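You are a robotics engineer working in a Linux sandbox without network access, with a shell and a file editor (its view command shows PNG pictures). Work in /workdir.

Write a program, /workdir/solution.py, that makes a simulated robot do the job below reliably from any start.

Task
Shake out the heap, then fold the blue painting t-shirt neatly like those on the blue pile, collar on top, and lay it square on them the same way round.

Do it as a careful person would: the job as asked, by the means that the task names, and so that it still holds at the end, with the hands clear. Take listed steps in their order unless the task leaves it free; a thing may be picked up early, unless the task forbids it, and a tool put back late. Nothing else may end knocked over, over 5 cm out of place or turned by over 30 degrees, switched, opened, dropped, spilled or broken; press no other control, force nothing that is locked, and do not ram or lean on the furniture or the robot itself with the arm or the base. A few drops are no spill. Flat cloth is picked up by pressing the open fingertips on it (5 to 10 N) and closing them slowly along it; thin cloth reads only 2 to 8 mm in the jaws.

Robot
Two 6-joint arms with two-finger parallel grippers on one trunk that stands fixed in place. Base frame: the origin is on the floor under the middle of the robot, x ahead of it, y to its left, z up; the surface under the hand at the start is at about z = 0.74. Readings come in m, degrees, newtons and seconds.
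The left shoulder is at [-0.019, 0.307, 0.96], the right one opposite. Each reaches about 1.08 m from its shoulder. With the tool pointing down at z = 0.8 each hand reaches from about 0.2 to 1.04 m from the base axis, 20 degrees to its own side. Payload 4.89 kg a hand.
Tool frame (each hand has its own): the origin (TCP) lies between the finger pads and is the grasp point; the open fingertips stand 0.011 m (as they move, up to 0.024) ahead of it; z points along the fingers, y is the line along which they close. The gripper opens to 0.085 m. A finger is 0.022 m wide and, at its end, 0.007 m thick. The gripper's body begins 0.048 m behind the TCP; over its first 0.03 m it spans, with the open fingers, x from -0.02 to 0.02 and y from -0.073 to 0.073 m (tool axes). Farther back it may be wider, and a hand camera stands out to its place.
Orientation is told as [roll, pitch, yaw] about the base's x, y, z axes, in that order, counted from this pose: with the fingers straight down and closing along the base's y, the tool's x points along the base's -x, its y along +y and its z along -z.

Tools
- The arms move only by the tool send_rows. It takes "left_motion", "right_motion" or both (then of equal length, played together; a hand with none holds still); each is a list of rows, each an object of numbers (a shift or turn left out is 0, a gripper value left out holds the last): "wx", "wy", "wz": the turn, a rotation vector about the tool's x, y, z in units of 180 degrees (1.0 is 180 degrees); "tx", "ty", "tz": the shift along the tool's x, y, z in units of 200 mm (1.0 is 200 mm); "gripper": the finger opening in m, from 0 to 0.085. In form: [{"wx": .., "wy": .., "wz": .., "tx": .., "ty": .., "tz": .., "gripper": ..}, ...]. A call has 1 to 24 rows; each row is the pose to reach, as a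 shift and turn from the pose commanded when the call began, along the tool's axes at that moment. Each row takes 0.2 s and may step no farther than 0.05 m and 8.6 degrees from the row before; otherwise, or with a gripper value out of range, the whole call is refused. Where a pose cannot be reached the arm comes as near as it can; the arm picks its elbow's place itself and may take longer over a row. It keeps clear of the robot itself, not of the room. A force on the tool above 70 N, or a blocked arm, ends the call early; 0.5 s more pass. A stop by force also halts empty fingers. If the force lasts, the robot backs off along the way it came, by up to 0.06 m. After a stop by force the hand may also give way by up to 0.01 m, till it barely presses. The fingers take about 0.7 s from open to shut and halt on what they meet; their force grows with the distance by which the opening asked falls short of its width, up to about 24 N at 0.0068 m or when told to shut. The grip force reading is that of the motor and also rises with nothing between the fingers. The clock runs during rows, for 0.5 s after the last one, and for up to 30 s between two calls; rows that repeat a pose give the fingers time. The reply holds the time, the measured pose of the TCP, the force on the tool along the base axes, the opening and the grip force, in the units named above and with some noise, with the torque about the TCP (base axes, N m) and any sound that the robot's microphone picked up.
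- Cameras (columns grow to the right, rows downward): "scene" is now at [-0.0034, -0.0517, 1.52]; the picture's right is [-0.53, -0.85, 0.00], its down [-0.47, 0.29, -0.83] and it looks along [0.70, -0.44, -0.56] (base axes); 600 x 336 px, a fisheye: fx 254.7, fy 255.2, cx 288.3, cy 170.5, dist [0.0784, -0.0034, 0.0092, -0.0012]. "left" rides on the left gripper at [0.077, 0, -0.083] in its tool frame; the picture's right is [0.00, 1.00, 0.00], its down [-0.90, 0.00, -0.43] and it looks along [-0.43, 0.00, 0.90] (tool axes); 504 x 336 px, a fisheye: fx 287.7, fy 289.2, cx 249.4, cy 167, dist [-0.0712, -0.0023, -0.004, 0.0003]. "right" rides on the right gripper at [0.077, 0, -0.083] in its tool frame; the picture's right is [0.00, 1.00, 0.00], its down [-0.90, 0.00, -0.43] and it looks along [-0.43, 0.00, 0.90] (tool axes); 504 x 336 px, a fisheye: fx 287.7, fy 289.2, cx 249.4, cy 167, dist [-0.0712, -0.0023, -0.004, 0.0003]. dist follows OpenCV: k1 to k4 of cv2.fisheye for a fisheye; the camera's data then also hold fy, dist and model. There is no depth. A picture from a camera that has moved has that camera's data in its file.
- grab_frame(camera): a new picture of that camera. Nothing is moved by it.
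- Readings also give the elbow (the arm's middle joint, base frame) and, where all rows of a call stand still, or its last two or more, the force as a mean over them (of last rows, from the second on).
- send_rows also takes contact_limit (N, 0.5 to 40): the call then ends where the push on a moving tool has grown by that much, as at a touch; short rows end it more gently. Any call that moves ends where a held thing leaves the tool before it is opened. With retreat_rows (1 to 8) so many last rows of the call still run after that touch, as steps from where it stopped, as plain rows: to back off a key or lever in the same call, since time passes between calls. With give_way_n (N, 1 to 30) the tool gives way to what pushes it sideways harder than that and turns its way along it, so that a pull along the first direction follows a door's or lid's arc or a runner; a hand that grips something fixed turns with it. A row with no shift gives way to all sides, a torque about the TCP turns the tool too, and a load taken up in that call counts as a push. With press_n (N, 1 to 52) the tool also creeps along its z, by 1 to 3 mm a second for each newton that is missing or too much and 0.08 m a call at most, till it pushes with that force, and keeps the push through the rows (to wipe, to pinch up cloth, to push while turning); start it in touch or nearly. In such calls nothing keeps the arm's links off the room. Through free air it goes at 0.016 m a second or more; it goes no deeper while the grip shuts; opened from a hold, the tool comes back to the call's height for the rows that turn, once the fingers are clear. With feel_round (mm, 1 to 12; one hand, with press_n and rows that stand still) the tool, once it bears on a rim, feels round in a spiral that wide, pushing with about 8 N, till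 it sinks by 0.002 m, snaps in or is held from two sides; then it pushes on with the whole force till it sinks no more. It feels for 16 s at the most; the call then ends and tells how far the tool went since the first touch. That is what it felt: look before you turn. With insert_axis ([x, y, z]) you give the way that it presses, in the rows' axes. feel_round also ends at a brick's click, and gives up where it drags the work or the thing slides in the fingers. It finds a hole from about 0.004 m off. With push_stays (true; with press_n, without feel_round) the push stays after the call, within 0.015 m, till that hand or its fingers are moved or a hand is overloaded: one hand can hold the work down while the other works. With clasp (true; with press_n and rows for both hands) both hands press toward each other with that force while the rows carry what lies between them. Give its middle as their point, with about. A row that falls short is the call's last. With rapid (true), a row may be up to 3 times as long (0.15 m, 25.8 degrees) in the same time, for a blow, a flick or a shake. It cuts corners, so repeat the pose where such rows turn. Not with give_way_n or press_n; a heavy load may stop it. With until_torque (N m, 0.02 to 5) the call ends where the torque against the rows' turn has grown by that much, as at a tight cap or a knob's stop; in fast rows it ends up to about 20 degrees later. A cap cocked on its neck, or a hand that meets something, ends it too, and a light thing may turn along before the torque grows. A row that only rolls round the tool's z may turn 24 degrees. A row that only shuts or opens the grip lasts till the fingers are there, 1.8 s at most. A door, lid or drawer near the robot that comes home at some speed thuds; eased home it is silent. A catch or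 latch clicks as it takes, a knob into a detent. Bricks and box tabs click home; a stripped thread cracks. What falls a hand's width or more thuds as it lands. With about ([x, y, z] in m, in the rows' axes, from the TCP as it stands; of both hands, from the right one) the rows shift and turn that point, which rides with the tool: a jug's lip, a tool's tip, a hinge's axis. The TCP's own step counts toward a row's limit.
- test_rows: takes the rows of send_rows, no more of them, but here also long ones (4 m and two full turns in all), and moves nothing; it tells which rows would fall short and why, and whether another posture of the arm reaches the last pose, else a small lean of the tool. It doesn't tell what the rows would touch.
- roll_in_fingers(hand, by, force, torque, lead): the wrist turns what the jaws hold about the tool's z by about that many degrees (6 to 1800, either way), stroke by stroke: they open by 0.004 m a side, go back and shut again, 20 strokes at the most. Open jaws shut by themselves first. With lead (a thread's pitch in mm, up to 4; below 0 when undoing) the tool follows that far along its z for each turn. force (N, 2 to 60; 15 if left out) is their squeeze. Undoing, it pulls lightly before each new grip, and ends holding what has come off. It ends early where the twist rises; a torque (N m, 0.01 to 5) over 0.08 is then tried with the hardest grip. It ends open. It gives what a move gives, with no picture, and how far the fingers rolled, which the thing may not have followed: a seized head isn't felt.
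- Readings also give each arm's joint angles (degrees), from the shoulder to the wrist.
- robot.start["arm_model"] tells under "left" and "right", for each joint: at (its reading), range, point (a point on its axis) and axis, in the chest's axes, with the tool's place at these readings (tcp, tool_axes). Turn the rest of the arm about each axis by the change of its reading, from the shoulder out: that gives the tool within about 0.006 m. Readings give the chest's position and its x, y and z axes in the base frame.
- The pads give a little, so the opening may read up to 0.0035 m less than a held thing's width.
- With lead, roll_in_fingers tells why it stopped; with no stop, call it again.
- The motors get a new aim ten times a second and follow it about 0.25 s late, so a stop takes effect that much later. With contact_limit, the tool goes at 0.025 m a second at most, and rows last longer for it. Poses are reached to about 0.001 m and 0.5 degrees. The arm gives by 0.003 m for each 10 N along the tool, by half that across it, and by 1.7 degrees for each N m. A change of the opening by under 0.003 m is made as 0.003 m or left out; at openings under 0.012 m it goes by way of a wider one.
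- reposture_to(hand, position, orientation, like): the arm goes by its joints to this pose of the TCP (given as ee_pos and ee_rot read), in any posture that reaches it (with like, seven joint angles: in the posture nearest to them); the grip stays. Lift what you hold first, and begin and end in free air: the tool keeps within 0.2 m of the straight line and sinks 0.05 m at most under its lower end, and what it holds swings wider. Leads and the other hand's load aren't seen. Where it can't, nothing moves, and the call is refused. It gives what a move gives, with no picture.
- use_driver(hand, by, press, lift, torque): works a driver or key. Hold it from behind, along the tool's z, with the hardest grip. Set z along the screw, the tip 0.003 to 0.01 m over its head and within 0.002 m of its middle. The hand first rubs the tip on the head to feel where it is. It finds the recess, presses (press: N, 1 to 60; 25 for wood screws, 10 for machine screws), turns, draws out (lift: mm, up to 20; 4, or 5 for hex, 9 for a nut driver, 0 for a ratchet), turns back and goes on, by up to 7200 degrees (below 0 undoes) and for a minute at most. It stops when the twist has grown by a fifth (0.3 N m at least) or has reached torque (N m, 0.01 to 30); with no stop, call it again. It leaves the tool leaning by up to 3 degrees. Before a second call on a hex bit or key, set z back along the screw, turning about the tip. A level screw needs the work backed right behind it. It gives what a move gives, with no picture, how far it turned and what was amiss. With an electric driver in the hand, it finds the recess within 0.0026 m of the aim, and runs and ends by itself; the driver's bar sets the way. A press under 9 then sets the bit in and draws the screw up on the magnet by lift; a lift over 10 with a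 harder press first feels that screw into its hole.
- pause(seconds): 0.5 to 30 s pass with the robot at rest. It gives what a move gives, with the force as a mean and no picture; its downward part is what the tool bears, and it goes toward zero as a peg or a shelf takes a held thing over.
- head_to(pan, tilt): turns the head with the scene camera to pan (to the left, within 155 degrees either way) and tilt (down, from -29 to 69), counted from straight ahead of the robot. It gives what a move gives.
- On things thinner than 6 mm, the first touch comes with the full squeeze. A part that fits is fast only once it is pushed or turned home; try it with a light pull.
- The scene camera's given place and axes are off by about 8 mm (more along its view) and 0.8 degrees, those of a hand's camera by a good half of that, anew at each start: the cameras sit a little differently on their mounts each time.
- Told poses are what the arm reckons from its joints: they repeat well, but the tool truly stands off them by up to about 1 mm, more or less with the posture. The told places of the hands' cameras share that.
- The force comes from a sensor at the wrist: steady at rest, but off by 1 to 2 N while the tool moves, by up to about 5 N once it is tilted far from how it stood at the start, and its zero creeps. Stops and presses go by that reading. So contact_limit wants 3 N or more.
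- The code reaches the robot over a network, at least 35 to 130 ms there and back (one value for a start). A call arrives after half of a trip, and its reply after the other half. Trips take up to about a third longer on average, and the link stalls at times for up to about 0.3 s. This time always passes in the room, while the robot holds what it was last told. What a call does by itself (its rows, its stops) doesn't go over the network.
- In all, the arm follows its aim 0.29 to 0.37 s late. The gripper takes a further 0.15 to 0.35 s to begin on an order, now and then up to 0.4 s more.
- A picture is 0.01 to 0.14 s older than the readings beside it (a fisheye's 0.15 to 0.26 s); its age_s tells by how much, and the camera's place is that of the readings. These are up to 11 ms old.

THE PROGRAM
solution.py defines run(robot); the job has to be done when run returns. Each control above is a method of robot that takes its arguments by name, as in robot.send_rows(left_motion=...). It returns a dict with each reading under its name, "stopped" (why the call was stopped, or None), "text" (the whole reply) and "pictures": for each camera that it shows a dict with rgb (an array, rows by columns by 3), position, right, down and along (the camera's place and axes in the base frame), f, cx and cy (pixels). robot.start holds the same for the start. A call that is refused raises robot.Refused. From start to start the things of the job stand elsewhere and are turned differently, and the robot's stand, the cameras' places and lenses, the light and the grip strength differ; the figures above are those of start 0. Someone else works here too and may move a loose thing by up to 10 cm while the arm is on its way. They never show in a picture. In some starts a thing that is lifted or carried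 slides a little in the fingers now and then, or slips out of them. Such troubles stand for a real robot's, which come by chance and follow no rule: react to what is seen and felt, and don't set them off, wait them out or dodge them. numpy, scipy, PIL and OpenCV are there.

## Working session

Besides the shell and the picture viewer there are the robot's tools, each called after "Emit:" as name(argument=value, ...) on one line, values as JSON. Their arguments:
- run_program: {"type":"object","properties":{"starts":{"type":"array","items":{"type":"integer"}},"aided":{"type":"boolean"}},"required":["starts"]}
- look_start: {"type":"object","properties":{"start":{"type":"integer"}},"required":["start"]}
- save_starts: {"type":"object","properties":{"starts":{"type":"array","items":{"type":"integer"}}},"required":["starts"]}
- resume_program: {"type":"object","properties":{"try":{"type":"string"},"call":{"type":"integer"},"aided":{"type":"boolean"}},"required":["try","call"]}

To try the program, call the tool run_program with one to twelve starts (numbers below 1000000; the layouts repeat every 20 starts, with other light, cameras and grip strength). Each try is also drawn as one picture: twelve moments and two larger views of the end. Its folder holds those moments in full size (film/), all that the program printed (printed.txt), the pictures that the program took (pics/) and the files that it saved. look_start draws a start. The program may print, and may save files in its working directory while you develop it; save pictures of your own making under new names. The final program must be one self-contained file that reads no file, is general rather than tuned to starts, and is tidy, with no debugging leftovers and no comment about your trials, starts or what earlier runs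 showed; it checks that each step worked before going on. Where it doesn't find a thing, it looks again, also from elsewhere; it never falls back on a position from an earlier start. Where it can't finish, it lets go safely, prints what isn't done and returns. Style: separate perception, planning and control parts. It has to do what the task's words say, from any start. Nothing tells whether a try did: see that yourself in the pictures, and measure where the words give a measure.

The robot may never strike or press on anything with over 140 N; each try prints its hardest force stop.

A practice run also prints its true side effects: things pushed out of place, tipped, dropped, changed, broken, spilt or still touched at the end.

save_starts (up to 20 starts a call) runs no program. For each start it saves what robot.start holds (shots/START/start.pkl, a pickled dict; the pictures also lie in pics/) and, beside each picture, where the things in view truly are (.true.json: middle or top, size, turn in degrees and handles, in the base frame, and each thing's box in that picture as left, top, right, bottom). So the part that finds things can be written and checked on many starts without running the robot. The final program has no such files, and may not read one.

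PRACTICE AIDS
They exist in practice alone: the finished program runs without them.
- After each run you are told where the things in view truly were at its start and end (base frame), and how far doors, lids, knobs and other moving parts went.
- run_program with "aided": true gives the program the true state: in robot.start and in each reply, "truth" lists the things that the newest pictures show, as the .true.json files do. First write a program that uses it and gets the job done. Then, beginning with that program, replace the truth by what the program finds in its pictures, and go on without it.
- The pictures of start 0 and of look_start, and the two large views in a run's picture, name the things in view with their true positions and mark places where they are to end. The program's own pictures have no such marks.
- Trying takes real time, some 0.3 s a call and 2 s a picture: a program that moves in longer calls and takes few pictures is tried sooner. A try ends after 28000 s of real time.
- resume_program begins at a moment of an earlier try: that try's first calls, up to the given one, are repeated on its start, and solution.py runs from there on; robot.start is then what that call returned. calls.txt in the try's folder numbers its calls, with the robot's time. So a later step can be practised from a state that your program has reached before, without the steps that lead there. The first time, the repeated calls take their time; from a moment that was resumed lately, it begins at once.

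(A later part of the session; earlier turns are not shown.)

View /workdir/view/s.png

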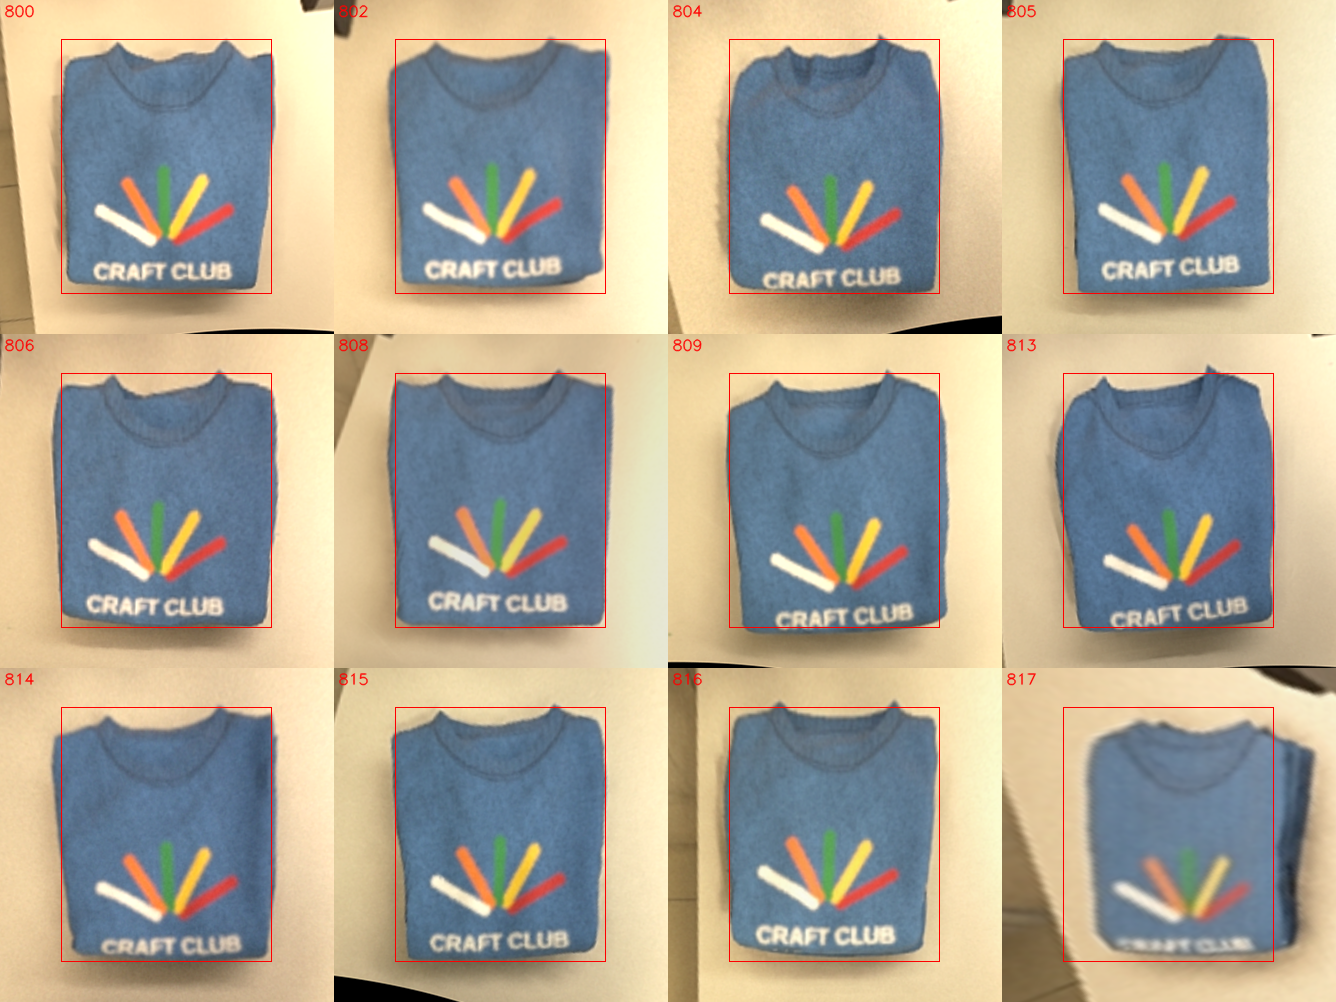

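```bash
cd /workdir && cat prog/0_head.py prog/1_*.py
```

```text
"""Shakes out a heaped t-shirt, folds it and lays it on the pile of its like.

Lengths are in metres and angles in degrees. Places on the table are (x, y) in
the base frame, and heights count from the table top.
"""
from contextlib import suppress
from dataclasses import dataclass

import cv2
import numpy as np
from scipy import ndimage, optimize
from scipy.spatial.transform import Rotation

TABLE_Z = 0.74
HANDS = ("left", "right")

# The cut of the shirt, lying flat.
BODY_WIDTH = 0.315
FULL_LENGTH = 0.43
LONGEST = 0.52
PRINT_BAND = (0.19, 0.25)
SOME_PRINT, WHOLE_PRINT = 0.0004, 0.0032  # square metres
COLLAR_POINT = 0.052
CUFF_OUT, CUFF_DOWN = 0.246, 0.105


class Setback(Exception):
    """A step did not come off; the scene has to be looked at afresh."""


class Lost(Exception):
    """The job cannot be finished."""


def unit(heading):
    return np.array([np.cos(np.radians(heading)), np.sin(np.radians(heading))])


def heading_of(vector):
    return float(np.degrees(np.arctan2(vector[1], vector[0])))


def wrap(angle, centre=0.0, period=360.0):
    return (angle - centre + period / 2) % period - period / 2 + centre


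class Frame:
    """Axes on the table: v runs along the heading, u to the left of it."""

    def __init__(self, origin, heading):
        self.origin = np.asarray(origin, float)
        self.heading = float(heading)
        self.u, self.v = unit(heading + 90), unit(heading)

    def at(self, u, v):
        return self.origin + np.multiply.outer(u, self.u) + np.multiply.outer(v, self.v)

    def local(self, place):
        offset = np.asarray(place) - self.origin
        return offset @ self.u, offset @ self.v

    def grid(self, us, vs):
        """Places for a map with a row for each v and a column for each u."""
        return self.at(*np.meshgrid(us, vs))

    def mirror(self, place):
        u, v = self.local(place)
        return self.at(-u, v)

    def moved(self, u, v, turn=0.0):
        return Frame(self.at(u, v), self.heading + turn)


# ---------------------------------------------------------------- perception

CELL = 0.002
CHART_X = np.arange(0.2, 1.04, CELL)
CHART_Y = np.arange(-1.0, 0.22, CELL)
CHART = Frame((0, 0), 0).grid(CHART_Y, CHART_X)
CLOTH_HEIGHT = 0.004
PACKAGE_THICKNESS = 0.022
ROUNDED_EDGES = np.array([0.012, 0.014])


class Camera:
    """A hand camera's picture; mount corrects its told place and axes."""

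    def __init__(self, picture, mount=np.zeros(6)):
        self.picture = picture
        axes = np.column_stack([picture[name] for name in ("right", "down", "along")])
        self.position = picture["position"] + axes @ mount[:3]
        self.axes = axes @ Rotation.from_rotvec(mount[3:]).as_matrix()

    def project(self, places, height):
        """Pixels of places at a height, and whether they are in plain view."""
        picture = self.picture
        level = np.broadcast_to(TABLE_Z + height, np.shape(places)[:-1])
        rays = (np.concatenate([places, level[..., None]], -1) - self.position) @ self.axes
        x, y, z = np.moveaxis(rays, -1, 0)
        radius = np.maximum(np.hypot(x, y), 1e-9)
        angle = np.arctan2(radius, z)
        scale = angle * np.polyval([*picture["dist"][::-1], 1], angle ** 2) / radius
        column = picture["f"] * x * scale + picture["cx"]
        row = picture["fy"] * y * scale + picture["cy"]
        rows, columns = picture["rgb"].shape[:2]
        framed = (angle < 1.1) & (column > 1) & (column < columns - 2) & (row > 1) & (row < rows - 2)
        behind_fingers = (y > 0.13 * z) & (np.abs(x) > 0.3 * z)
        return np.stack([column, row], -1), framed & ~behind_fingers

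    def colours(self, places, height):
        pixels, seen = self.project(places, height)
        rgb = cv2.remap(self.picture["rgb"], pixels.astype(np.float32), None, cv2.INTER_CUBIC)
        return rgb.astype(np.float32), seen


def is_blue(rgb):
    red, green, blue = np.moveaxis(cv2.GaussianBlur(rgb, (0, 0), 0.8), -1, 0)
    return (blue - red > 0.035 * (blue + red + 20)) & (blue - green > 0.005 * (blue + green + 20))


def disc(radius):
    size = 2 * round(radius / CELL) + 1
    return cv2.getStructuringElement(cv2.MORPH_ELLIPSE, (size, size))


def chart_cells(places):
    return ((places[..., ::-1] - [CHART_Y[0], CHART_X[0]]) / CELL).astype(np.float32)


class Patch:
    """A connected piece of blue cloth, as a map of the table."""

    def __init__(self, camera, mask, blue, seen):
        self.camera, self.mask = camera, mask
        self.printed = ndimage.binary_erosion(mask, iterations=2) & ~blue
        self.area = mask.sum() * CELL ** 2
        self.print_area = self.printed.sum() * CELL ** 2
        self.centre = CHART[mask].mean(0)
        self.whole = not (ndimage.binary_dilation(mask, iterations=3) & ~seen).any()
        contours, _ = cv2.findContours(mask.astype(np.uint8), cv2.RETR_EXTERNAL, cv2.CHAIN_APPROX_NONE)
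        cells = max(contours, key=len)[:, 0]
        self.outline = CHART[cells[:, 1], cells[:, 0]]

    def covers(self, places):
        return cv2.remap(self.mask.astype(np.float32), chart_cells(places), None, cv2.INTER_LINEAR) > 0.5


def find_patches(camera, height=CLOTH_HEIGHT, ignore=None):
    """The sizeable pieces of blue cloth in a picture, largest first."""
    rgb, seen = camera.colours(CHART, height)
    blue = is_blue(rgb) & seen
    if ignore is not None:
        blue &= ~ignore
    mask = cv2.morphologyEx(blue.astype(np.uint8), cv2.MORPH_CLOSE, disc(0.006))
    mask = ndimage.binary_fill_holes(mask).astype(np.uint8)
    labels, _ = ndimage.label(cv2.morphologyEx(mask, cv2.MORPH_OPEN, disc(0.004)))
    areas = np.bincount(labels.ravel())[1:] * CELL ** 2
    return [Patch(camera, labels == k + 1, blue, seen) for k in np.argsort(-areas) if areas[k] > 0.008]


def calibrate(pictures, mark, felt_height):
    """The camera's mount, from views of a print whose height has been felt."""
    search = np.arange(-0.09, 0.09, 0.001)
    grid = Frame(mark, 0).grid(search, search)
    mount, height = np.zeros(6), felt_height
    spots = [(90 + across, 90 + along) for across, along in ((-35, -10), (35, -10), (0, 20))]
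    for _ in range(2):
        cameras = [Camera(picture, mount) for picture in pictures]
        maps = [cv2.GaussianBlur(camera.colours(grid, height)[0], (0, 0), 1.5) for camera in cameras]
        sightings = []
        for spot, (column, row) in enumerate(spots):
            pattern = maps[0][row - 22:row + 23, column - 22:column + 23]
            for picture, camera, chart in zip(pictures, cameras, maps):
                score = cv2.matchTemplate(chart, pattern, cv2.TM_CCOEFF_NORMED)
                if score.max() > 0.8:
                    top, left = peak(score) + 22
                    place = mark + search[0] + 0.001 * np.array([top, left])
                    sightings.append((picture, spot, camera.project(place, height)[0]))
        if len(sightings) < 2 * len(pictures):
            return None

        def misses(guess):
            errors = [Camera(picture, guess[:6]).project(guess[7 + 2 * spot:9 + 2 * spot], guess[6])[0] - pixel
                      for picture, spot, pixel in sightings]
            priors = (guess[:7] - [0, 0, 0, 0, 0, 0, felt_height]) / ([0.004] * 3 + [0.007] * 3 + [0.0015])
            return np.concatenate([np.ravel(errors) / 0.6, priors])

        start = np.concatenate([mount, [height], *(grid[row, column] for column, row in spots)])
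        fit = optimize.least_squares(misses, start, loss="soft_l1", x_scale=0.01)
        mount, height = fit.x[:6], fit.x[6]
    return mount if np.median(np.abs(fit.fun[:-7])) < 2 else None


def peak(score):
    """Row and column of a map's highest point, to a fraction of a cell."""
    row, column = np.unravel_index(np.argmax(score), score.shape)
    padded = np.pad(score, 1, mode="edge")[row:row + 3, column:column + 3]
    shifts = [(line[2] - line[0]) / (2 * (2 * line[1] - line[0] - line[2]) + 1e-9)
              for line in (padded[:, 1], padded[1])]
    return np.array([row, column]) + shifts


@dataclass
class Folded:
    """A folded shirt or a pile of them; its frame heads from the middle to the collar."""
    frame: Frame
    width: float
    length: float
    height: float
    fill: float

    @property
    def size(self):
        """Width and length with the rounded edges, which lie in shade under the top."""
        return [self.width, self.length] + ROUNDED_EDGES

    def corners(self, margin=0.0):
        u, v = self.width / 2 + margin, self.length / 2 + margin
        return self.frame.at(np.array([u, u, -u, -u]), np.array([v, -v, -v, v]))

    def silhouette(self, camera):
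        """The part of the table's map that it takes up or hides."""
        foot = self.corners(0.012)
        above = camera.position[2] - TABLE_Z
        top = camera.position[:2] + (foot - camera.position[:2]) * above / (above - self.height)
        hull = cv2.convexHull(chart_cells(np.vstack([foot, top])).round().astype(np.int32))
        return cv2.fillConvexPoly(np.zeros(CHART.shape[:2], np.uint8), hull, 1) > 0


def measure_folded(patch, heading, height):
    """The rectangle of a folded shirt whose collar lies roughly toward a heading."""
    centre, _, angle = cv2.minAreaRect(patch.outline.astype(np.float32))
    frame = Frame(centre, wrap(angle, heading, 90))
    for _ in range(2):
        edges = Edges(patch, frame)
        frame = frame.moved(*edges.midline(-0.08, 0.05))
    edges = Edges(patch, frame)
    left, right = edges.sides(-0.08, 0.05)
    near, far = np.nanpercentile(edges.near, 2), np.nanpercentile(edges.far, 98)
    width, length = left - right, far - near
    return Folded(frame.moved(0, (near + far) / 2), width, length, height, patch.area / (width * length))


class Edges:
    """How far a patch reaches in a frame: left and right at each v, near and far at each u."""

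    def __init__(self, patch, frame):
        self.us, self.vs = np.arange(-0.3, 0.3, CELL), np.arange(-0.2, 0.55, CELL)
        mask = patch.covers(frame.grid(self.us, self.vs))
        self.right, self.left = self.ends(mask, self.us)
        self.near, self.far = self.ends(mask.T, self.vs)

    @staticmethod
    def ends(mask, places):
        low, high = places[mask.argmax(1)], places[::-1][mask[:, ::-1].argmax(1)]
        return np.where(mask.any(1), [low - CELL / 2, high + CELL / 2], np.nan)

    def line(self, side, start, end):
        """Offset at v = 0 and slope of one side between two values of v."""
        use = (self.vs > start) & (self.vs < end) & np.isfinite(side)
        if use.sum() < 10:
            raise Setback("the cloth has no edge where one should be")
        vs, us = self.vs[use], side[use]
        half = len(vs) // 2
        slope = np.median((us[half:2 * half] - us[:half]) / (vs[half:2 * half] - vs[:half]))
        return np.median(us - slope * vs), slope

    def midline(self, start, end):
        """The shift and turn that put the frame midway between the sides."""
        offset, slope = np.mean([self.line(side, start, end) for side in (self.left, self.right)], 0)
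        return offset, 0.0, np.degrees(np.arctan(slope))

    def sides(self, start, end):
        use = (self.vs > start) & (self.vs < end)
        return np.nanmedian(self.left[use]), np.nanmedian(self.right[use])

    def middle(self, end, half_width):
        return np.nanmedian(end[np.abs(self.us) < half_width])

    def top_at(self, u):
        return np.interp(u, self.us, np.nan_to_num(self.far, nan=self.vs[0]))

    def neck(self):
        """The (u, v) between the two points of the collar, which stand out from the far edge."""
        middles, around = np.arange(-0.06, 0.06, 0.001), np.linspace(-0.008, 0.008, 9)
        points = np.mean([self.top_at(middles[:, None] + side * COLLAR_POINT + around) for side in (1, -1)], 0)
        best = points.mean(1).argmax()
        return np.array([middles[best], points[best].max()])


def find_hem(patch, width, headings):
    """Frame at the middle of a straight hem of that width with straight sides, and how well it fits."""
    cell, band = 0.004, 0.016
    us = np.arange(-round((width / 2 + band) / cell), round((width / 2 + band) / cell) + 1) * cell
    vs = np.arange(-band, 0.18, cell)
    depth = np.minimum(width / 2 - np.abs(us)[None], vs[:, None])
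    pattern = (np.sign(depth) * (np.abs(depth) > 0.006) * (depth < band + 0.001)).astype(np.float32)
    pattern /= np.abs(pattern).sum()
    span = np.arange(-0.36, 0.36, cell)
    best, best_frame = -1.0, None
    for heading in headings:
        frame = Frame(patch.centre, heading)
        cloth = patch.covers(frame.grid(span, span)).astype(np.float32) * 2 - 1
        score = cv2.matchTemplate(cloth, pattern, cv2.TM_CCORR)
        if score.max() > best:
            row, column = np.unravel_index(np.argmax(score), score.shape)
            best, best_frame = score.max(), frame.moved(span[column] - us[0], span[row] - vs[0])
    return best_frame, best


class Laid:
    """A shirt lying with its hem straight; its frame heads from the middle of the hem to the collar."""

    def __init__(self, patch, frame):
        for _ in range(2):
            frame = frame.moved(*Edges(patch, frame).midline(0.03, 0.2))
        edges = Edges(patch, frame)
        self.patch, self.frame = patch, frame.moved(0, edges.middle(edges.near, 0.07))
        self.edges = edges = Edges(patch, self.frame)
        self.width = np.subtract(*edges.sides(0.03, 0.2))
        self.length = edges.top_at(np.linspace(-0.09, 0.09, 91)).max()
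        u, v = self.frame.local(CHART[patch.printed])
        self.face_up = np.sum((np.abs(u) < 0.09) & (v > PRINT_BAND[0]) & (v < PRINT_BAND[1])) > 30
        self.u, self.v = self.frame.local(patch.outline)
        self.neck = edges.neck()
        self.lies_open = (self.length > FULL_LENGTH - 0.04
                          and all(self.shoulder_sag(side, 0.09) < 0.03 for side in (1, -1)))

    def lies_at(self, frame):
        return (np.linalg.norm(self.frame.origin - frame.origin) < 0.035
                and abs(wrap(self.frame.heading - frame.heading)) < 9)

    def hem_at(self, u):
        return np.interp(u, self.edges.us, self.edges.near)

    def extreme(self, score, allowed):
        """The (u, v) of the outline where a score is highest."""
        if not allowed.any():
            raise Setback("a part of the shirt is not where it should be")
        score = np.where(allowed, score, -np.inf)
        top = score > score.max() - 0.003
        return np.array([self.u[top].mean(), self.v[top].mean()])

    def hem_corner(self, side):
        return self.extreme(side * self.u - self.v, self.v < 0.1)

    def hem_ends(self):
        return [self.frame.at(*self.hem_corner(side)) for side in (1, -1)]

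    def sleeve_tip(self, side):
        return self.extreme(side * self.u + 0.3 * self.v, self.v > 0.2)

    def shoulder_sag(self, side, out):
        """How far the top edge, that far out from the neck, falls short of that of a flat shirt."""
        drop = np.interp(out, [COLLAR_POINT, 0.15, CUFF_OUT], [0.0, 0.043, CUFF_DOWN - 0.005])
        return self.neck[1] - drop - self.edges.top_at(self.neck[0] + side * out)

    def sleeve_is_flat(self, side, leeway):
        """Whether a sleeve lies out flat, with its cuff and its shoulder turned in by no more than that."""
        reach = CUFF_OUT - 1.2 * leeway
        return (side * (self.sleeve_tip(side)[0] - self.neck[0]) > reach
                and np.abs(self.shoulder_sag(side, np.linspace(0.08, reach - 0.018, 13))).max() < leeway)

    def shoulder_is_bunched(self, side):
        return self.shoulder_sag(side, np.linspace(0.08, 0.12, 5)).max() > 0.026

    def crease(self, side):
        """The u of a folded side at the hem and at the neck, or None if that side is not straight."""
        edge, vs = self.edges.left if side > 0 else self.edges.right, self.edges.vs
        offset, slope = self.edges.line(edge, 0.03, self.length - 0.07)
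        bulge = side * (edge - offset - slope * vs)[(vs > 0.02) & (vs < self.length - 0.055)]
        straight = -0.024 < bulge.min() and bulge.max() < 0.016
        return np.array([offset, offset + slope * self.neck[1]]) if straight else None

    def is_neat_strip(self):
        left, right = self.crease(1), self.crease(-1)
        return (left is not None and right is not None and abs(self.neck[0]) < 0.026
                and np.abs(left - right - self.width).max() < 0.026)


def find_laid(patch, width, headings=range(0, 360, 3)):
    """The shirt, if it lies with a straight hem of about that width and its collar toward one of the headings."""
    frame, fit = max((find_hem(patch, width + more, headings) for more in (0, -0.015, 0.015)), key=lambda hem: hem[1])
    shirt = Laid(patch, frame) if fit > 0.8 else None
    return shirt if shirt is not None and abs(shirt.width - width) < 0.03 else None


def stitch_contrast(patch, start, end):
    """How plainly a line of stitches follows the outline between two of its corners, counterclockwise."""
    frame, half = Frame((start + end) / 2, heading_of(end - start) + 90), np.linalg.norm(end - start) / 2
    us, vs = np.arange(0.02 - half, half - 0.02, CELL), np.arange(-0.03, 0.03, 0.001)
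    cloth = patch.covers(frame.grid(us, vs))
    if not cloth[-8].all():
        return 0.0
    edge = np.polyval(np.polyfit(us, vs[cloth.argmax(0)], 4), us)
    places = frame.at(*np.broadcast_arrays(us, edge + np.arange(0.003, 0.021, 0.001)[:, None]))
    shade = ndimage.gaussian_filter(np.log(patch.camera.colours(places, 0.006)[0].sum(-1) + 1), (1, 4))
    dips = np.minimum(shade[:-8], shade[8:]) - shade[4:-4]
    return np.median(dips.max(0))


def find_hem_edge(patch):
    """The two ends of a hem that makes up one side of a crumpled shirt's outline, or None."""
    hull = cv2.convexHull(patch.outline.astype(np.float32))
    corners = cv2.approxPolyDP(hull, 0.03, True)[:, 0].astype(float)
    sides = [side for side in zip(corners, np.roll(corners, -1, 0)) if 0.16 < np.linalg.norm(side[0] - side[1]) < 0.34]
    best = max(sides, key=lambda side: stitch_contrast(patch, *side), default=None)
    return best if best is not None and stitch_contrast(patch, *best) > 0.028 else None


class Draped:
    """The upper half of a strip that hangs off the pile; its frame lies between the collar's points."""

    def __init__(self, patch, pile):
        frame = pile.frame.moved(0, -pile.length / 2, 180)
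        for _ in range(2):
            end = np.nan_to_num(Edges(patch, frame).far, nan=-1).max()
            frame = frame.moved(0, end)
            frame = frame.moved(*Edges(patch, frame).midline(-0.15, -0.05))
        self.frame = frame
        self.sides = Edges(patch, frame).sides(-0.06, -0.04)
        u, v = pile.frame.local(frame.origin)
        self.in_line = (abs(u) < 0.045 and abs(v + 1.5 * pile.length + 0.012) < 0.045
                        and abs(wrap(frame.heading - pile.frame.heading - 180)) < 12
                        and abs(np.subtract(*self.sides) - pile.width) < 0.035)


def find_on_pile(before, pile, after):
    """The frame of a shirt laid on the pile, judged by its print from pictures without it and with it, or None."""
    us, vs = np.arange(-0.07, 0.071, CELL), np.arange(-0.085, 0.001, CELL)
    pattern = before.colours(pile.frame.grid(us, vs), pile.height)[0]
    reach, height = 0.06, pile.height + PACKAGE_THICKNESS
    span_u = np.arange(us[0] - reach, us[-1] + reach, CELL)
    span_v = np.arange(vs[0] - reach, vs[-1] + reach, CELL)
    best, best_frame = -1.0, None
    for turn in range(-20, 21, 2):
        turned = pile.frame.moved(0, 0, turn)
        score = cv2.matchTemplate(after.colours(turned.grid(span_u, span_v), height)[0], pattern, cv2.TM_CCOEFF_NORMED)
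        if score.max() > best:
            row, column = peak(score) * CELL - reach
            best, best_frame = score.max(), turned.moved(column, row)
    note('print score', best)
    return best_frame if best > 0.5 else None


def faults_on_pile(before, pile, after):
    """What is amiss with the shirt on top of the pile, from pictures without it and with it."""
    placed = find_on_pile(before, pile, after)
    patches = find_patches(after, pile.height + 0.8 * PACKAGE_THICKNESS)
    if placed is None or not patches:
        return ["it does not lie front up on the pile"]
    package = measure_folded(patches[0], pile.frame.heading, pile.height + PACKAGE_THICKNESS)
    overhang = np.abs(pile.frame.local(patches[0].outline)).max(1) - pile.size / 2
    loose_end = np.abs(package.frame.local(patches[0].outline)[0]).max() - package.width / 2
    note("placed", pile.frame.local(placed.origin), placed.heading - pile.frame.heading, overhang, loose_end, package.width, package.length, package.fill)
    checks = {"it is off the middle of the pile": np.abs(pile.frame.local(placed.origin)).max() > 0.024,
              "it lies askew": abs(placed.heading - pile.frame.heading) > 7,
              "it is too large": ([package.width, package.length] - pile.size).max() > 0.028 or overhang.max() > 0.027,
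              "a part of it sticks out": loose_end > 0.017,
              "it is not square": package.fill < 0.84}
    return [fault for fault, found in checks.items() if found]
```

```bash
cd /workdir && cat prog/2_*.py
```

```text
# ------------------------------------------------------------------ planning
#
# A spot is (x, y, height, yaw, lean x, lean y) of a hand's closed fingertips:
# they close along the heading yaw + 90 and point off the vertical by the lean.
# Tracks give each hand a list of spots, to be passed in step.

# The arms, and the furniture that they keep off.
ARM_BASES = {"left": np.array([0.06, 0.42]), "right": np.array([0.06, -0.42])}
SIDES = {"left": 1, "right": -1}
SHOULDER_Z = 0.96
ARM_OFFSET = 0.134
WRIST_LINK = 0.1
TIP_TO_WRIST = 0.266
TCP_TO_TIP = 0.024
MAX_STRETCH = 0.8
MAX_ROLL = 168
MAX_PINCH_LEAN = 28
ABREAST = 66  # heading from the right hand to the left one that leaves the arms most room
POINTING_DOWN = np.diag([-1.0, 1.0, -1.0])
SHELF_X, SHELF_Z = 0.72, 1.21
TABLE_FRONT, TABLE_LEFT = 0.325, 0.115

# Where both hands reach what each step needs: the left hand's places for shaking
# and at the ends of the strokes that lay the shirt out, and the hem for the folds.
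WORK_PLACE = np.array([0.56, -0.45])
SHAKE_PLACE = np.array([0.55, -0.3])
LAY_ENDS = {"any": Frame((0.72, -0.3), 0), "away": Frame((0.768, -0.29), 3), "toward": Frame((0.36, -0.355), 188)}
DANGLE_END = Frame((0.5, -0.83), -90)
PUT_DOWN_END = Frame((0.62, -0.37), 0)
SIDE_FOLD_FRAME = Frame((0.525, -0.32), -82)
DRAPE_FRAME = Frame((0.755, -0.38), 182)

# How far the shirt hangs down when it is held by its sleeves and by its hem.
HEAP_DROP = 0.3
FULL_DROP = FULL_LENGTH + 0.01

# Allowances for the cloth that a rounded fold takes up; for the sides, at the hem and at the neck.
SIDE_FOLD_SLACK = {-1: np.array([0.011, 0.025]), 1: np.array([0.005, 0.021])}
HALF_FOLD_SLACK = 0.014
LAST_FOLD_SLACK = 0.011
ROLL_BACK = 0.012

# The grips on the sleeves, on the strip's hem and on its shoulders.
SLEEVE_GRIP = 0.15
SLEEVE_STRETCH = 0.008
HEM_INSET = 0.022
HEM_SPLAY = 12
DOUBLED_AT = 0.37
CORNER_SKEW = 20
CORNER_BACK = 0.042
CORNER_JAWS = 0.036
CORNER_LEAN = 4
CORNER_SPREAD = 0.005
FINAL_ROLL = 175
FINAL_SPLAY = 45

# The pats that smooth the folded shirt; their rows are shares of its length, from its middle.
PAT_ROWS = (-0.42, -0.21, 0.0, 0.19, 0.35)
PAT_JAWS = 0.05
PAT_LIFT = 0.055
PRESSED_THICKNESS = 0.004


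def spot(place, height, closing, lean=(0.0, 0.0)):
    return np.array([*place, height, closing - 90, *lean], float)


def raised(spots, height):
    return spots + np.array([0, 0, height, 0, 0, 0])


def outward(hand, place):
    """Heading of the plane in which the arm bends when its wrist is over a place."""
    offset = place[:2] - ARM_BASES[hand]
    skew = np.arcsin(ARM_OFFSET / max(np.linalg.norm(offset), 1.1 * ARM_OFFSET))
    return heading_of(offset) + SIDES[hand] * np.degrees(skew)


def lean_rotation(lean):
    return Rotation.from_rotvec(np.radians(lean) @ np.array([[0, -1, 0], [1, 0, 0]]))


def lean_to_reach(hand, tip, lean, direction, limit):
    """The lean, grown toward a direction just enough to let the arm reach a point and stay off the shelf."""
    leans = lean + np.outer(np.arange(0.0, 70.0, 0.25), direction)
    along = lean_rotation(leans).apply([0, 0, -1])
    wrist = tip - TIP_TO_WRIST * along
    out = np.sqrt(np.maximum(np.sum((wrist[:, :2] - ARM_BASES[hand]) ** 2, 1) - ARM_OFFSET ** 2, 0))
    slant = np.arctan2(along[:, :2] @ unit(outward(hand, tip)), -along[:, 2])
    stretch = np.hypot(out - WRIST_LINK * np.cos(slant), wrist[:, 2] - SHOULDER_Z - WRIST_LINK * np.sin(slant))
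    works = (stretch <= MAX_STRETCH) & ((wrist[:, 0] < SHELF_X) | (wrist[:, 2] < SHELF_Z))
    first = works.argmax()
    return leans[first] if works[first] and (first == 0 or np.linalg.norm(leans[first]) <= limit) else None


def tool_pose(hand, spot):
    """TCP and tool axes for a spot. Near the table the hand leans, if it can, with both fingertips level."""
    tip, height, yaw = np.append(spot[:2], TABLE_Z + spot[2]), spot[2], spot[3]
    out = outward(hand, tip)
    askew = wrap(yaw - out, 0, 180)
    level = np.interp(abs(askew), [55, 75], [1, 0]) * np.interp(height, [0.02, 0.1], [1, 0])
    limit = max(np.interp(height, [0.0, 0.2], [34, 65]), np.linalg.norm(spot[4:]) + 12)
    for share in (level, level / 2, 0):
        lean = lean_to_reach(hand, tip, spot[4:], unit(out + share * askew), limit)
        if lean is not None:
            axes = (lean_rotation(lean) * Rotation.from_euler("z", yaw, degrees=True)).as_matrix() @ POINTING_DOWN
            return tip - TCP_TO_TIP * axes[:, 2] + [0, 0, fingertip_dip(axes)], axes
    raise Setback(f"the {hand} hand does not reach there")


def spot_at(hand, position, axes):
    """The spot of a hand with this TCP and these tool axes."""
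    tip, along = position + TCP_TO_TIP * axes[:, 2], axes[:, 2]
    lean = np.degrees(np.arccos(min(-along[2], 1))) * unit(heading_of(along))
    yaw = heading_of(-lean_rotation(lean).inv().apply(axes[:, 0]))
    roll = wrist_roll(hand, position, axes, yaw)
    return spot(tip[:2], tip[2] - TABLE_Z - fingertip_dip(axes), yaw + 90 + wrap(roll) - roll, lean)


def fingertip_dip(axes):
    """How far the lowest corner of leaning fingertips lies under their middle."""
    return 0.011 * abs(axes[2, 0]) + 0.007 * abs(axes[2, 1])


def level_closing(hand, place, closing):
    """The closing line nearest to a wanted one with which both fingertips can press on a place, or None."""
    for turn in sorted(range(-90, 91, 10), key=abs):
        try:
            _, axes = tool_pose(hand, spot(place, 0.0, closing + turn))
        except Setback:
            continue
        if abs(axes[2, 1]) < 0.05 and -axes[2, 2] > np.cos(np.radians(MAX_PINCH_LEAN)):
            return closing + turn
    return None


def wrist_roll(hand, position, axes, yaw):
    """The angle of the arm's last joint in a pose."""
    out = outward(hand, position + (TCP_TO_TIP - TIP_TO_WRIST) * axes[:, 2])
    zero = np.cross(axes[:, 2], [*unit(out + 90), 0])
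    return wrap(heading_of(-zero @ axes), yaw - out)


def orient(tracks):
    """The tracks with each hand turned by half turns so that its wrist has room and its camera is clear."""
    poses = {hand: [tool_pose(hand, spot) for spot in track] for hand, track in tracks.items()}
    oriented = {}
    for hand, track in tracks.items():
        others = [poses[other] for other in tracks if other != hand]
        wrist_rolls = np.array([wrist_roll(hand, *pose, spot[3]) for pose, spot in zip(poses[hand], track)])
        choices = []
        for half_turns in range(-4, 5):
            option = np.array(track) + [0, 0, 0, 180 * half_turns, 0, 0]
            rolls = np.abs(wrist_rolls + 180 * half_turns)
            if rolls.max() < MAX_ROLL:
                cameras = [position + axes @ [0.09 * (-1) ** half_turns, 0, -0.08] for position, axes in poses[hand]]
                choices.append((camera_risk(cameras, others) + rolls.mean() / 1e4, option))
        if not choices:
            raise Setback(f"the {hand} wrist cannot turn that far")
        oriented[hand] = min(choices, key=lambda choice: choice[0])[1]
    return oriented


def camera_risk(cameras, other_tracks):
    """By how much a camera comes too near to the table or to the other hand."""
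    risks = [TABLE_Z + 0.075 - camera[2] for camera in cameras]
    for track in other_tracks:
        risks += [0.16 - np.linalg.norm(position - 0.08 * axes[:, 2] - camera)
                  for camera, (position, axes) in zip(cameras, track)]
    return max(0.0, *risks)


def corners_of(patch, pile):
    """The corners of a crumpled shirt's outline that lie on the table and clear of the pile."""
    u, v = pile.frame.local(patch.outline)
    off_pile = (np.abs(u) > pile.width / 2 + 0.035) | (np.abs(v) > pile.length / 2 + 0.035)
    outline = patch.outline[off_pile & (patch.outline[:, 0] > TABLE_FRONT)]
    if len(outline) < 3:
        raise Lost("no part of the shirt lies free on the table")
    return cv2.convexHull(outline.astype(np.float32))[:, 0].astype(float)


def foremost(corners, heading):
    return corners[np.argmax(corners @ unit(heading))]


def farthest_pair(corners):
    apart = np.linalg.norm(corners[:, None] - corners[None], axis=-1)
    return corners[list(np.unravel_index(apart.argmax(), apart.shape))]


def trailing_pair(corners, trail):
    """Two corners of a shirt laid down by two others, chosen so that it opens further: what trailed has fallen open."""
    ends = [foremost(corners, trail + turn) for turn in (50, -50)]
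    if abs(np.linalg.norm(ends[0] - ends[1]) - BODY_WIDTH) < 0.05:
        return ends
    lowest = foremost(corners, trail)
    return [lowest, corners[np.linalg.norm(corners - lowest, axis=1).argmax()]]


def inside(patch, corner, depth):
    """A place on the cloth a little in from a corner of its outline."""
    cloth = CHART[patch.mask]
    inward = cloth[np.linalg.norm(cloth - corner, axis=1) < 0.035].mean(0) - corner
    return corner + depth * inward / np.linalg.norm(inward)


def left_first(places):
    return sorted(places, key=lambda place: -place @ unit(ABREAST))


class Hold:
    """Two hands holding the shirt up by two corners, and the stroke that lays it down."""

    def __init__(self, grips, drop, end):
        self.grips = dict(zip(HANDS, left_first(grips)))
        self.drop, self.end = drop, end
        self.line = wrap(end.heading + 90, 90, 180)
        apart = self.grips["left"] - self.grips["right"]
        if abs(wrap(heading_of(apart) - ABREAST)) > 76:
            raise Setback("the arms would be in each other's way")
        self.span = np.linalg.norm(apart)
        line = wrap(heading_of(apart), self.line)
        closings = {hand: level_closing(hand, grip, line + 90) for hand, grip in self.grips.items()}
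        if None in closings.values():
            raise Setback("a corner of the shirt is out of reach")
        self.closings = {hand: closing - line + self.line for hand, closing in closings.items()}
        rest = [self.at(SHAKE_PLACE, drop + 0.05, self.span), *self.stations(self.span)]
        tracks = orient({hand: [spot(grip, 0.002, closings[hand]), *(spots[hand] for spots in rest)]
                         for hand, grip in self.grips.items()})
        self.pinch = {hand: track[0] for hand, track in tracks.items()}
        self.closings = {hand: track[-1][3] + 90 for hand, track in tracks.items()}

    def at(self, place, height, span):
        places = {"left": place, "right": place - span * unit(self.line)}
        return {hand: spot(places[hand], height, self.closings[hand]) for hand in HANDS}

    def middle_when_laid(self, span):
        return self.end.at(0, -self.drop / 2) - span / 2 * unit(self.line)

    def aloft(self, span):
        return self.at(SHAKE_PLACE, self.drop + 0.05, span)

    def stations(self, span):
        """The stroke: the lower edge touches down on the move, and the rest is drawn out ahead of it."""
        back = 0.95 * (self.drop - 0.04)
        return [self.at(self.end.at(0, -short), height, span)
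                for short, height in ((back + 0.035, self.drop + 0.02), (back, self.drop - 0.04), (0.0, 0.018))]

    def lift(self, span):
        return {hand: [raised(self.pinch[hand], 0.12), self.aloft(span)[hand]] for hand in HANDS}

    def stroke(self, span):
        return {hand: [spots[hand] for spots in self.stations(span)] for hand in HANDS}


def plan_hold(patch, corners, bite, drop, end):
    """The hold by two corners of a shirt, or None if the hands cannot take it."""
    try:
        return Hold([inside(patch, corner, bite) for corner in corners], drop, end)
    except Setback:
        return None


def plan_hem_hold(patch, corners, face_up, bite):
    """The hold by the hem's corners that lays the shirt out face down."""
    left, right = left_first(corners)
    top_faces_robot = (patch.centre - right) @ unit(heading_of(left - right) + 90) > 0
    return plan_hold(patch, corners, bite, FULL_DROP, LAY_ENDS["away" if top_faces_robot != face_up else "toward"])


def plan_dangle(grip, height):
    """Tracks on which the right hand lifts the shirt by one point, and then lays it down in a line."""
    closing = level_closing("right", grip, 90)
    if closing is None:
        raise Lost("the shirt is out of reach")
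    start = DANGLE_END.at(0, -LONGEST)
    stops = (grip, height), (grip, height + 0.2), (start, LONGEST + 0.04), (start, LONGEST), (DANGLE_END.origin, 0.02)
    track = orient({"right": [spot(*stop, closing) for stop in stops]})["right"]
    return {"right": track[:3]}, {"right": track[3:]}


def frames_between(start, end, count):
    turn = wrap(end.heading - start.heading)
    return [Frame(start.origin + share * (end.origin - start.origin), start.heading + share * turn)
            for share in np.linspace(0, 1, count)]


def clear_of(pile, frame, half_width):
    """A shirt's frame, shifted to the right as far as its hem needs to pass the pile."""
    near, right = pile.corners(0.015).min(0)
    hem = frame.at(np.linspace(-half_width, half_width, 9), 0.0)
    excess = np.minimum(hem[:, 1] - right, hem[:, 0] - near + 0.02).max()
    return Frame(frame.origin - [0, max(excess, 0)], frame.heading)


def leading_side(frames, v):
    """The side toward which a shirt's cross section at v moves as it passes through these frames."""
    drift = sum((second.at(0, v) - first.at(0, v)) @ first.u for first, second in zip(frames, frames[1:]))
    return 1 if drift > 0 else -1


def plan_slide(shirt, goal, pile):
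    """Tracks for two hands pressing on the shirt's leading corners to move it to another frame."""
    count = 3 + round(abs(wrap(goal.heading - shirt.frame.heading)) / 6)
    middles = frames_between(*(frame.moved(0, FULL_LENGTH / 2) for frame in (shirt.frame, goal)), count)
    hems = [middle.moved(0, -FULL_LENGTH / 2) for middle in middles[1:]]
    frames = [shirt.frame] + [clear_of(pile, hem, shirt.width / 2) for hem in hems]
    reach = shirt.width / 2 - 0.035
    hem_u, shoulder_u = reach * leading_side(frames, 0.035), 0.9 * reach * leading_side(frames, 0.345)
    for u in (hem_u, -hem_u):
        for v in (0.035, 0.08, 0.13):
            points = {"left": (u, v), "right": (shoulder_u, 0.345)}
            if all(level_closing(hand, step.at(*point), 0) is not None
                   for hand, point in points.items() for step in frames):
                return orient({hand: [spot(step.at(*point), 0.004, step.heading + 90) for step in frames]
                               for hand, point in points.items()})
    return None


def plan_sleeve_lift(shirt, side, bite):
    """The track that lifts a sleeve by its shoulder and sets it down farther in, so that its cuff trails free."""
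    u = shirt.neck[0] + side * SLEEVE_GRIP
    v, closing = shirt.edges.top_at(u) - bite, shirt.frame.heading + side * 25
    return orient({"right": [spot(shirt.frame.at(u - side * inward, v - back), height, closing)
                             for inward, back, height in ((0, 0, 0.002), (0.02, 0.03, 0.11), (0.065, 0.008, 0.012))]})


def plan_sleeve_pull(shirt, side, bite):
    """The track that draws a sleeve out flat by the tip of its cuff."""
    tip = shirt.frame.at(*shirt.sleeve_tip(side))
    grip = inside(shirt.patch, tip, bite)
    way = shirt.frame.at(shirt.neck[0] + side * (CUFF_OUT + SLEEVE_STRETCH), shirt.neck[1] - CUFF_DOWN) - tip
    return orient({"right": [spot(grip + share * way, height, shirt.frame.heading + 90)
                             for share, height in ((0, 0.002), (0.3, 0.025), (0.8, 0.02), (1, 0.006))]})


def arc(start, end, closing, landing, lean=(0.0, 0.0), steps=8):
    """The track that folds a pinched edge over from start to end."""
    radius = np.linalg.norm(end - start) / 2
    return [spot(start + (end - start) * (1 - np.cos(angle)) / 2,
                 0.003 + 0.9 * radius * np.sin(angle) + (landing - 0.003) * angle / np.pi, closing, lean)
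            for angle in np.linspace(0, np.pi, steps + 1)]


def plan_side_fold(shirt, side, at_hem, at_neck, bite):
    """Tracks that fold one side over, by its hem corner and its sleeve, along a line with these values of u."""
    ends = shirt.frame.at(np.array([at_hem, at_neck]) + side * SIDE_FOLD_SLACK[side], np.array([0.0, shirt.neck[1]]))
    crease = Frame(ends[0], heading_of(ends[1] - ends[0]))
    grips = {"left": shirt.frame.at(*shirt.hem_corner(side) + [-side * bite, 0.016]),
             "right": shirt.frame.at(*shirt.sleeve_tip(side) + [-side * (bite + 0.004), 0])}
    return orient({hand: arc(grip, crease.mirror(grip), crease.heading + 90, landing=0.008 if hand == "left" else 0.012)
                   for hand, grip in grips.items()})


def plan_drape(strip, pile, bite):
    """Tracks that take the strip by its hem and lay its lower half on the pile, in line with it.

    The hem is first doubled back, so that the strip is short enough to be slid in front of the pile.
    """
    reach = strip.width / 2 - HEM_INSET
    fold = strip.frame.moved(0, (DOUBLED_AT + bite + HALF_FOLD_SLACK) / 2)
    held = DOUBLED_AT - strip.frame.local(fold.origin)[1]
    front = pile.frame.moved(0, -pile.length / 2 - 0.03, 180)
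    front = front.moved(max(front.at(-strip.width / 2, 0.21)[1] - TABLE_LEFT, 0), 0)
    gate = Frame((min(fold.origin[0], pile.corners()[:, 0].min() - 0.025), fold.origin[1] + 0.04), 180)
    way = [gate, *frames_between(gate, front, 4)[1:]]
    hem = strip.length - LAST_FOLD_SLACK - 1.5 * pile.size[1]
    tracks = {}
    for hand, side in SIDES.items():
        u, lean = -side * reach, HEM_SPLAY * side * strip.frame.u
        back = arc(strip.frame.at(u, strip.hem_at(u) + bite), fold.at(u, held), fold.heading, 0.012, lean)
        across = [spot(frame.at(u, held), 0.012, wrap(frame.heading, fold.heading), lean) for frame in way]
        forth = arc(front.at(u, held), pile.frame.at(-u, hem - bite), wrap(front.heading, fold.heading),
                    pile.height + 0.008, lean)
        tracks[hand] = back + across + forth[1:]
    tracks = orient(tracks)
    parts = slice(len(back)), slice(len(back), len(back) + len(way)), slice(len(back) + len(way), None)
    return [{hand: track[part] for hand, track in tracks.items()} for part in parts]


def plan_last_fold(top, pile, bite):
    """Tracks that fold the shoulders over onto the pile; the hands lean apart and roll, so that the collar turns too.

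    Each begins with the place of the open jaws and the place where they have shut.
    """
    skew = np.radians(CORNER_SKEW)
    beyond = CORNER_BACK + bite * np.sin(skew)
    left, right = top.sides
    reach = (left - right) / 2 - bite * np.cos(skew)
    source = top.frame.moved((left + right) / 2, -beyond, 180)
    target = pile.frame.moved(0, pile.size[1] / 2 - beyond + ROLL_BACK)
    tracks = {}
    for hand, side in SIDES.items():
        closing = source.heading + side * (90 + CORNER_SKEW)
        grip, lean = source.at(side * reach, 0), -CORNER_LEAN * unit(closing)
        track = [spot(grip + CORNER_JAWS / 2 * unit(closing), 0.0, closing, lean), spot(grip, 0.0, closing, lean)]
        for angle in np.linspace(0, 180, 9)[1:]:
            share, roll = (1 - np.cos(np.radians(angle))) / 2, angle * FINAL_ROLL / 180
            frame = Frame(source.origin + share * (target.origin - source.origin),
                          source.heading + share * wrap(target.heading - source.heading))
            height = np.interp(angle, [0, 45, 90, 157.5, 180], [0, 0.078, *pile.height + np.array([0.08, 0.075, 0.02])])
            outward_line = frame.heading + side * (90 + CORNER_SKEW * (1 - roll / 90))
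            splay = np.interp(angle, [0, 45, 90, 180], [CORNER_LEAN, 50, 62, FINAL_SPLAY])
            track.append(spot(frame.at(side * (reach + share * CORNER_SPREAD), 0), height,
                              outward_line + side * roll, -splay * unit(outward_line)))
        tracks[hand] = track
    return orient(tracks)


def plan_pats(pile):
    """The track that pats the shirt on the pile flat, row by row from its fold toward the collar."""
    track = []
    for row, share in enumerate(PAT_ROWS):
        for side in (1, -1) if row % 2 else (-1, 1):
            place = pile.frame.at(side * pile.width / 4, share * pile.length)
            down = spot(place, pile.height + PRESSED_THICKNESS, pile.frame.heading + 90)
            up = raised(down, PAT_LIFT)
            track += [up, up, down, down, up, up]
    return orient({"right": track})
```

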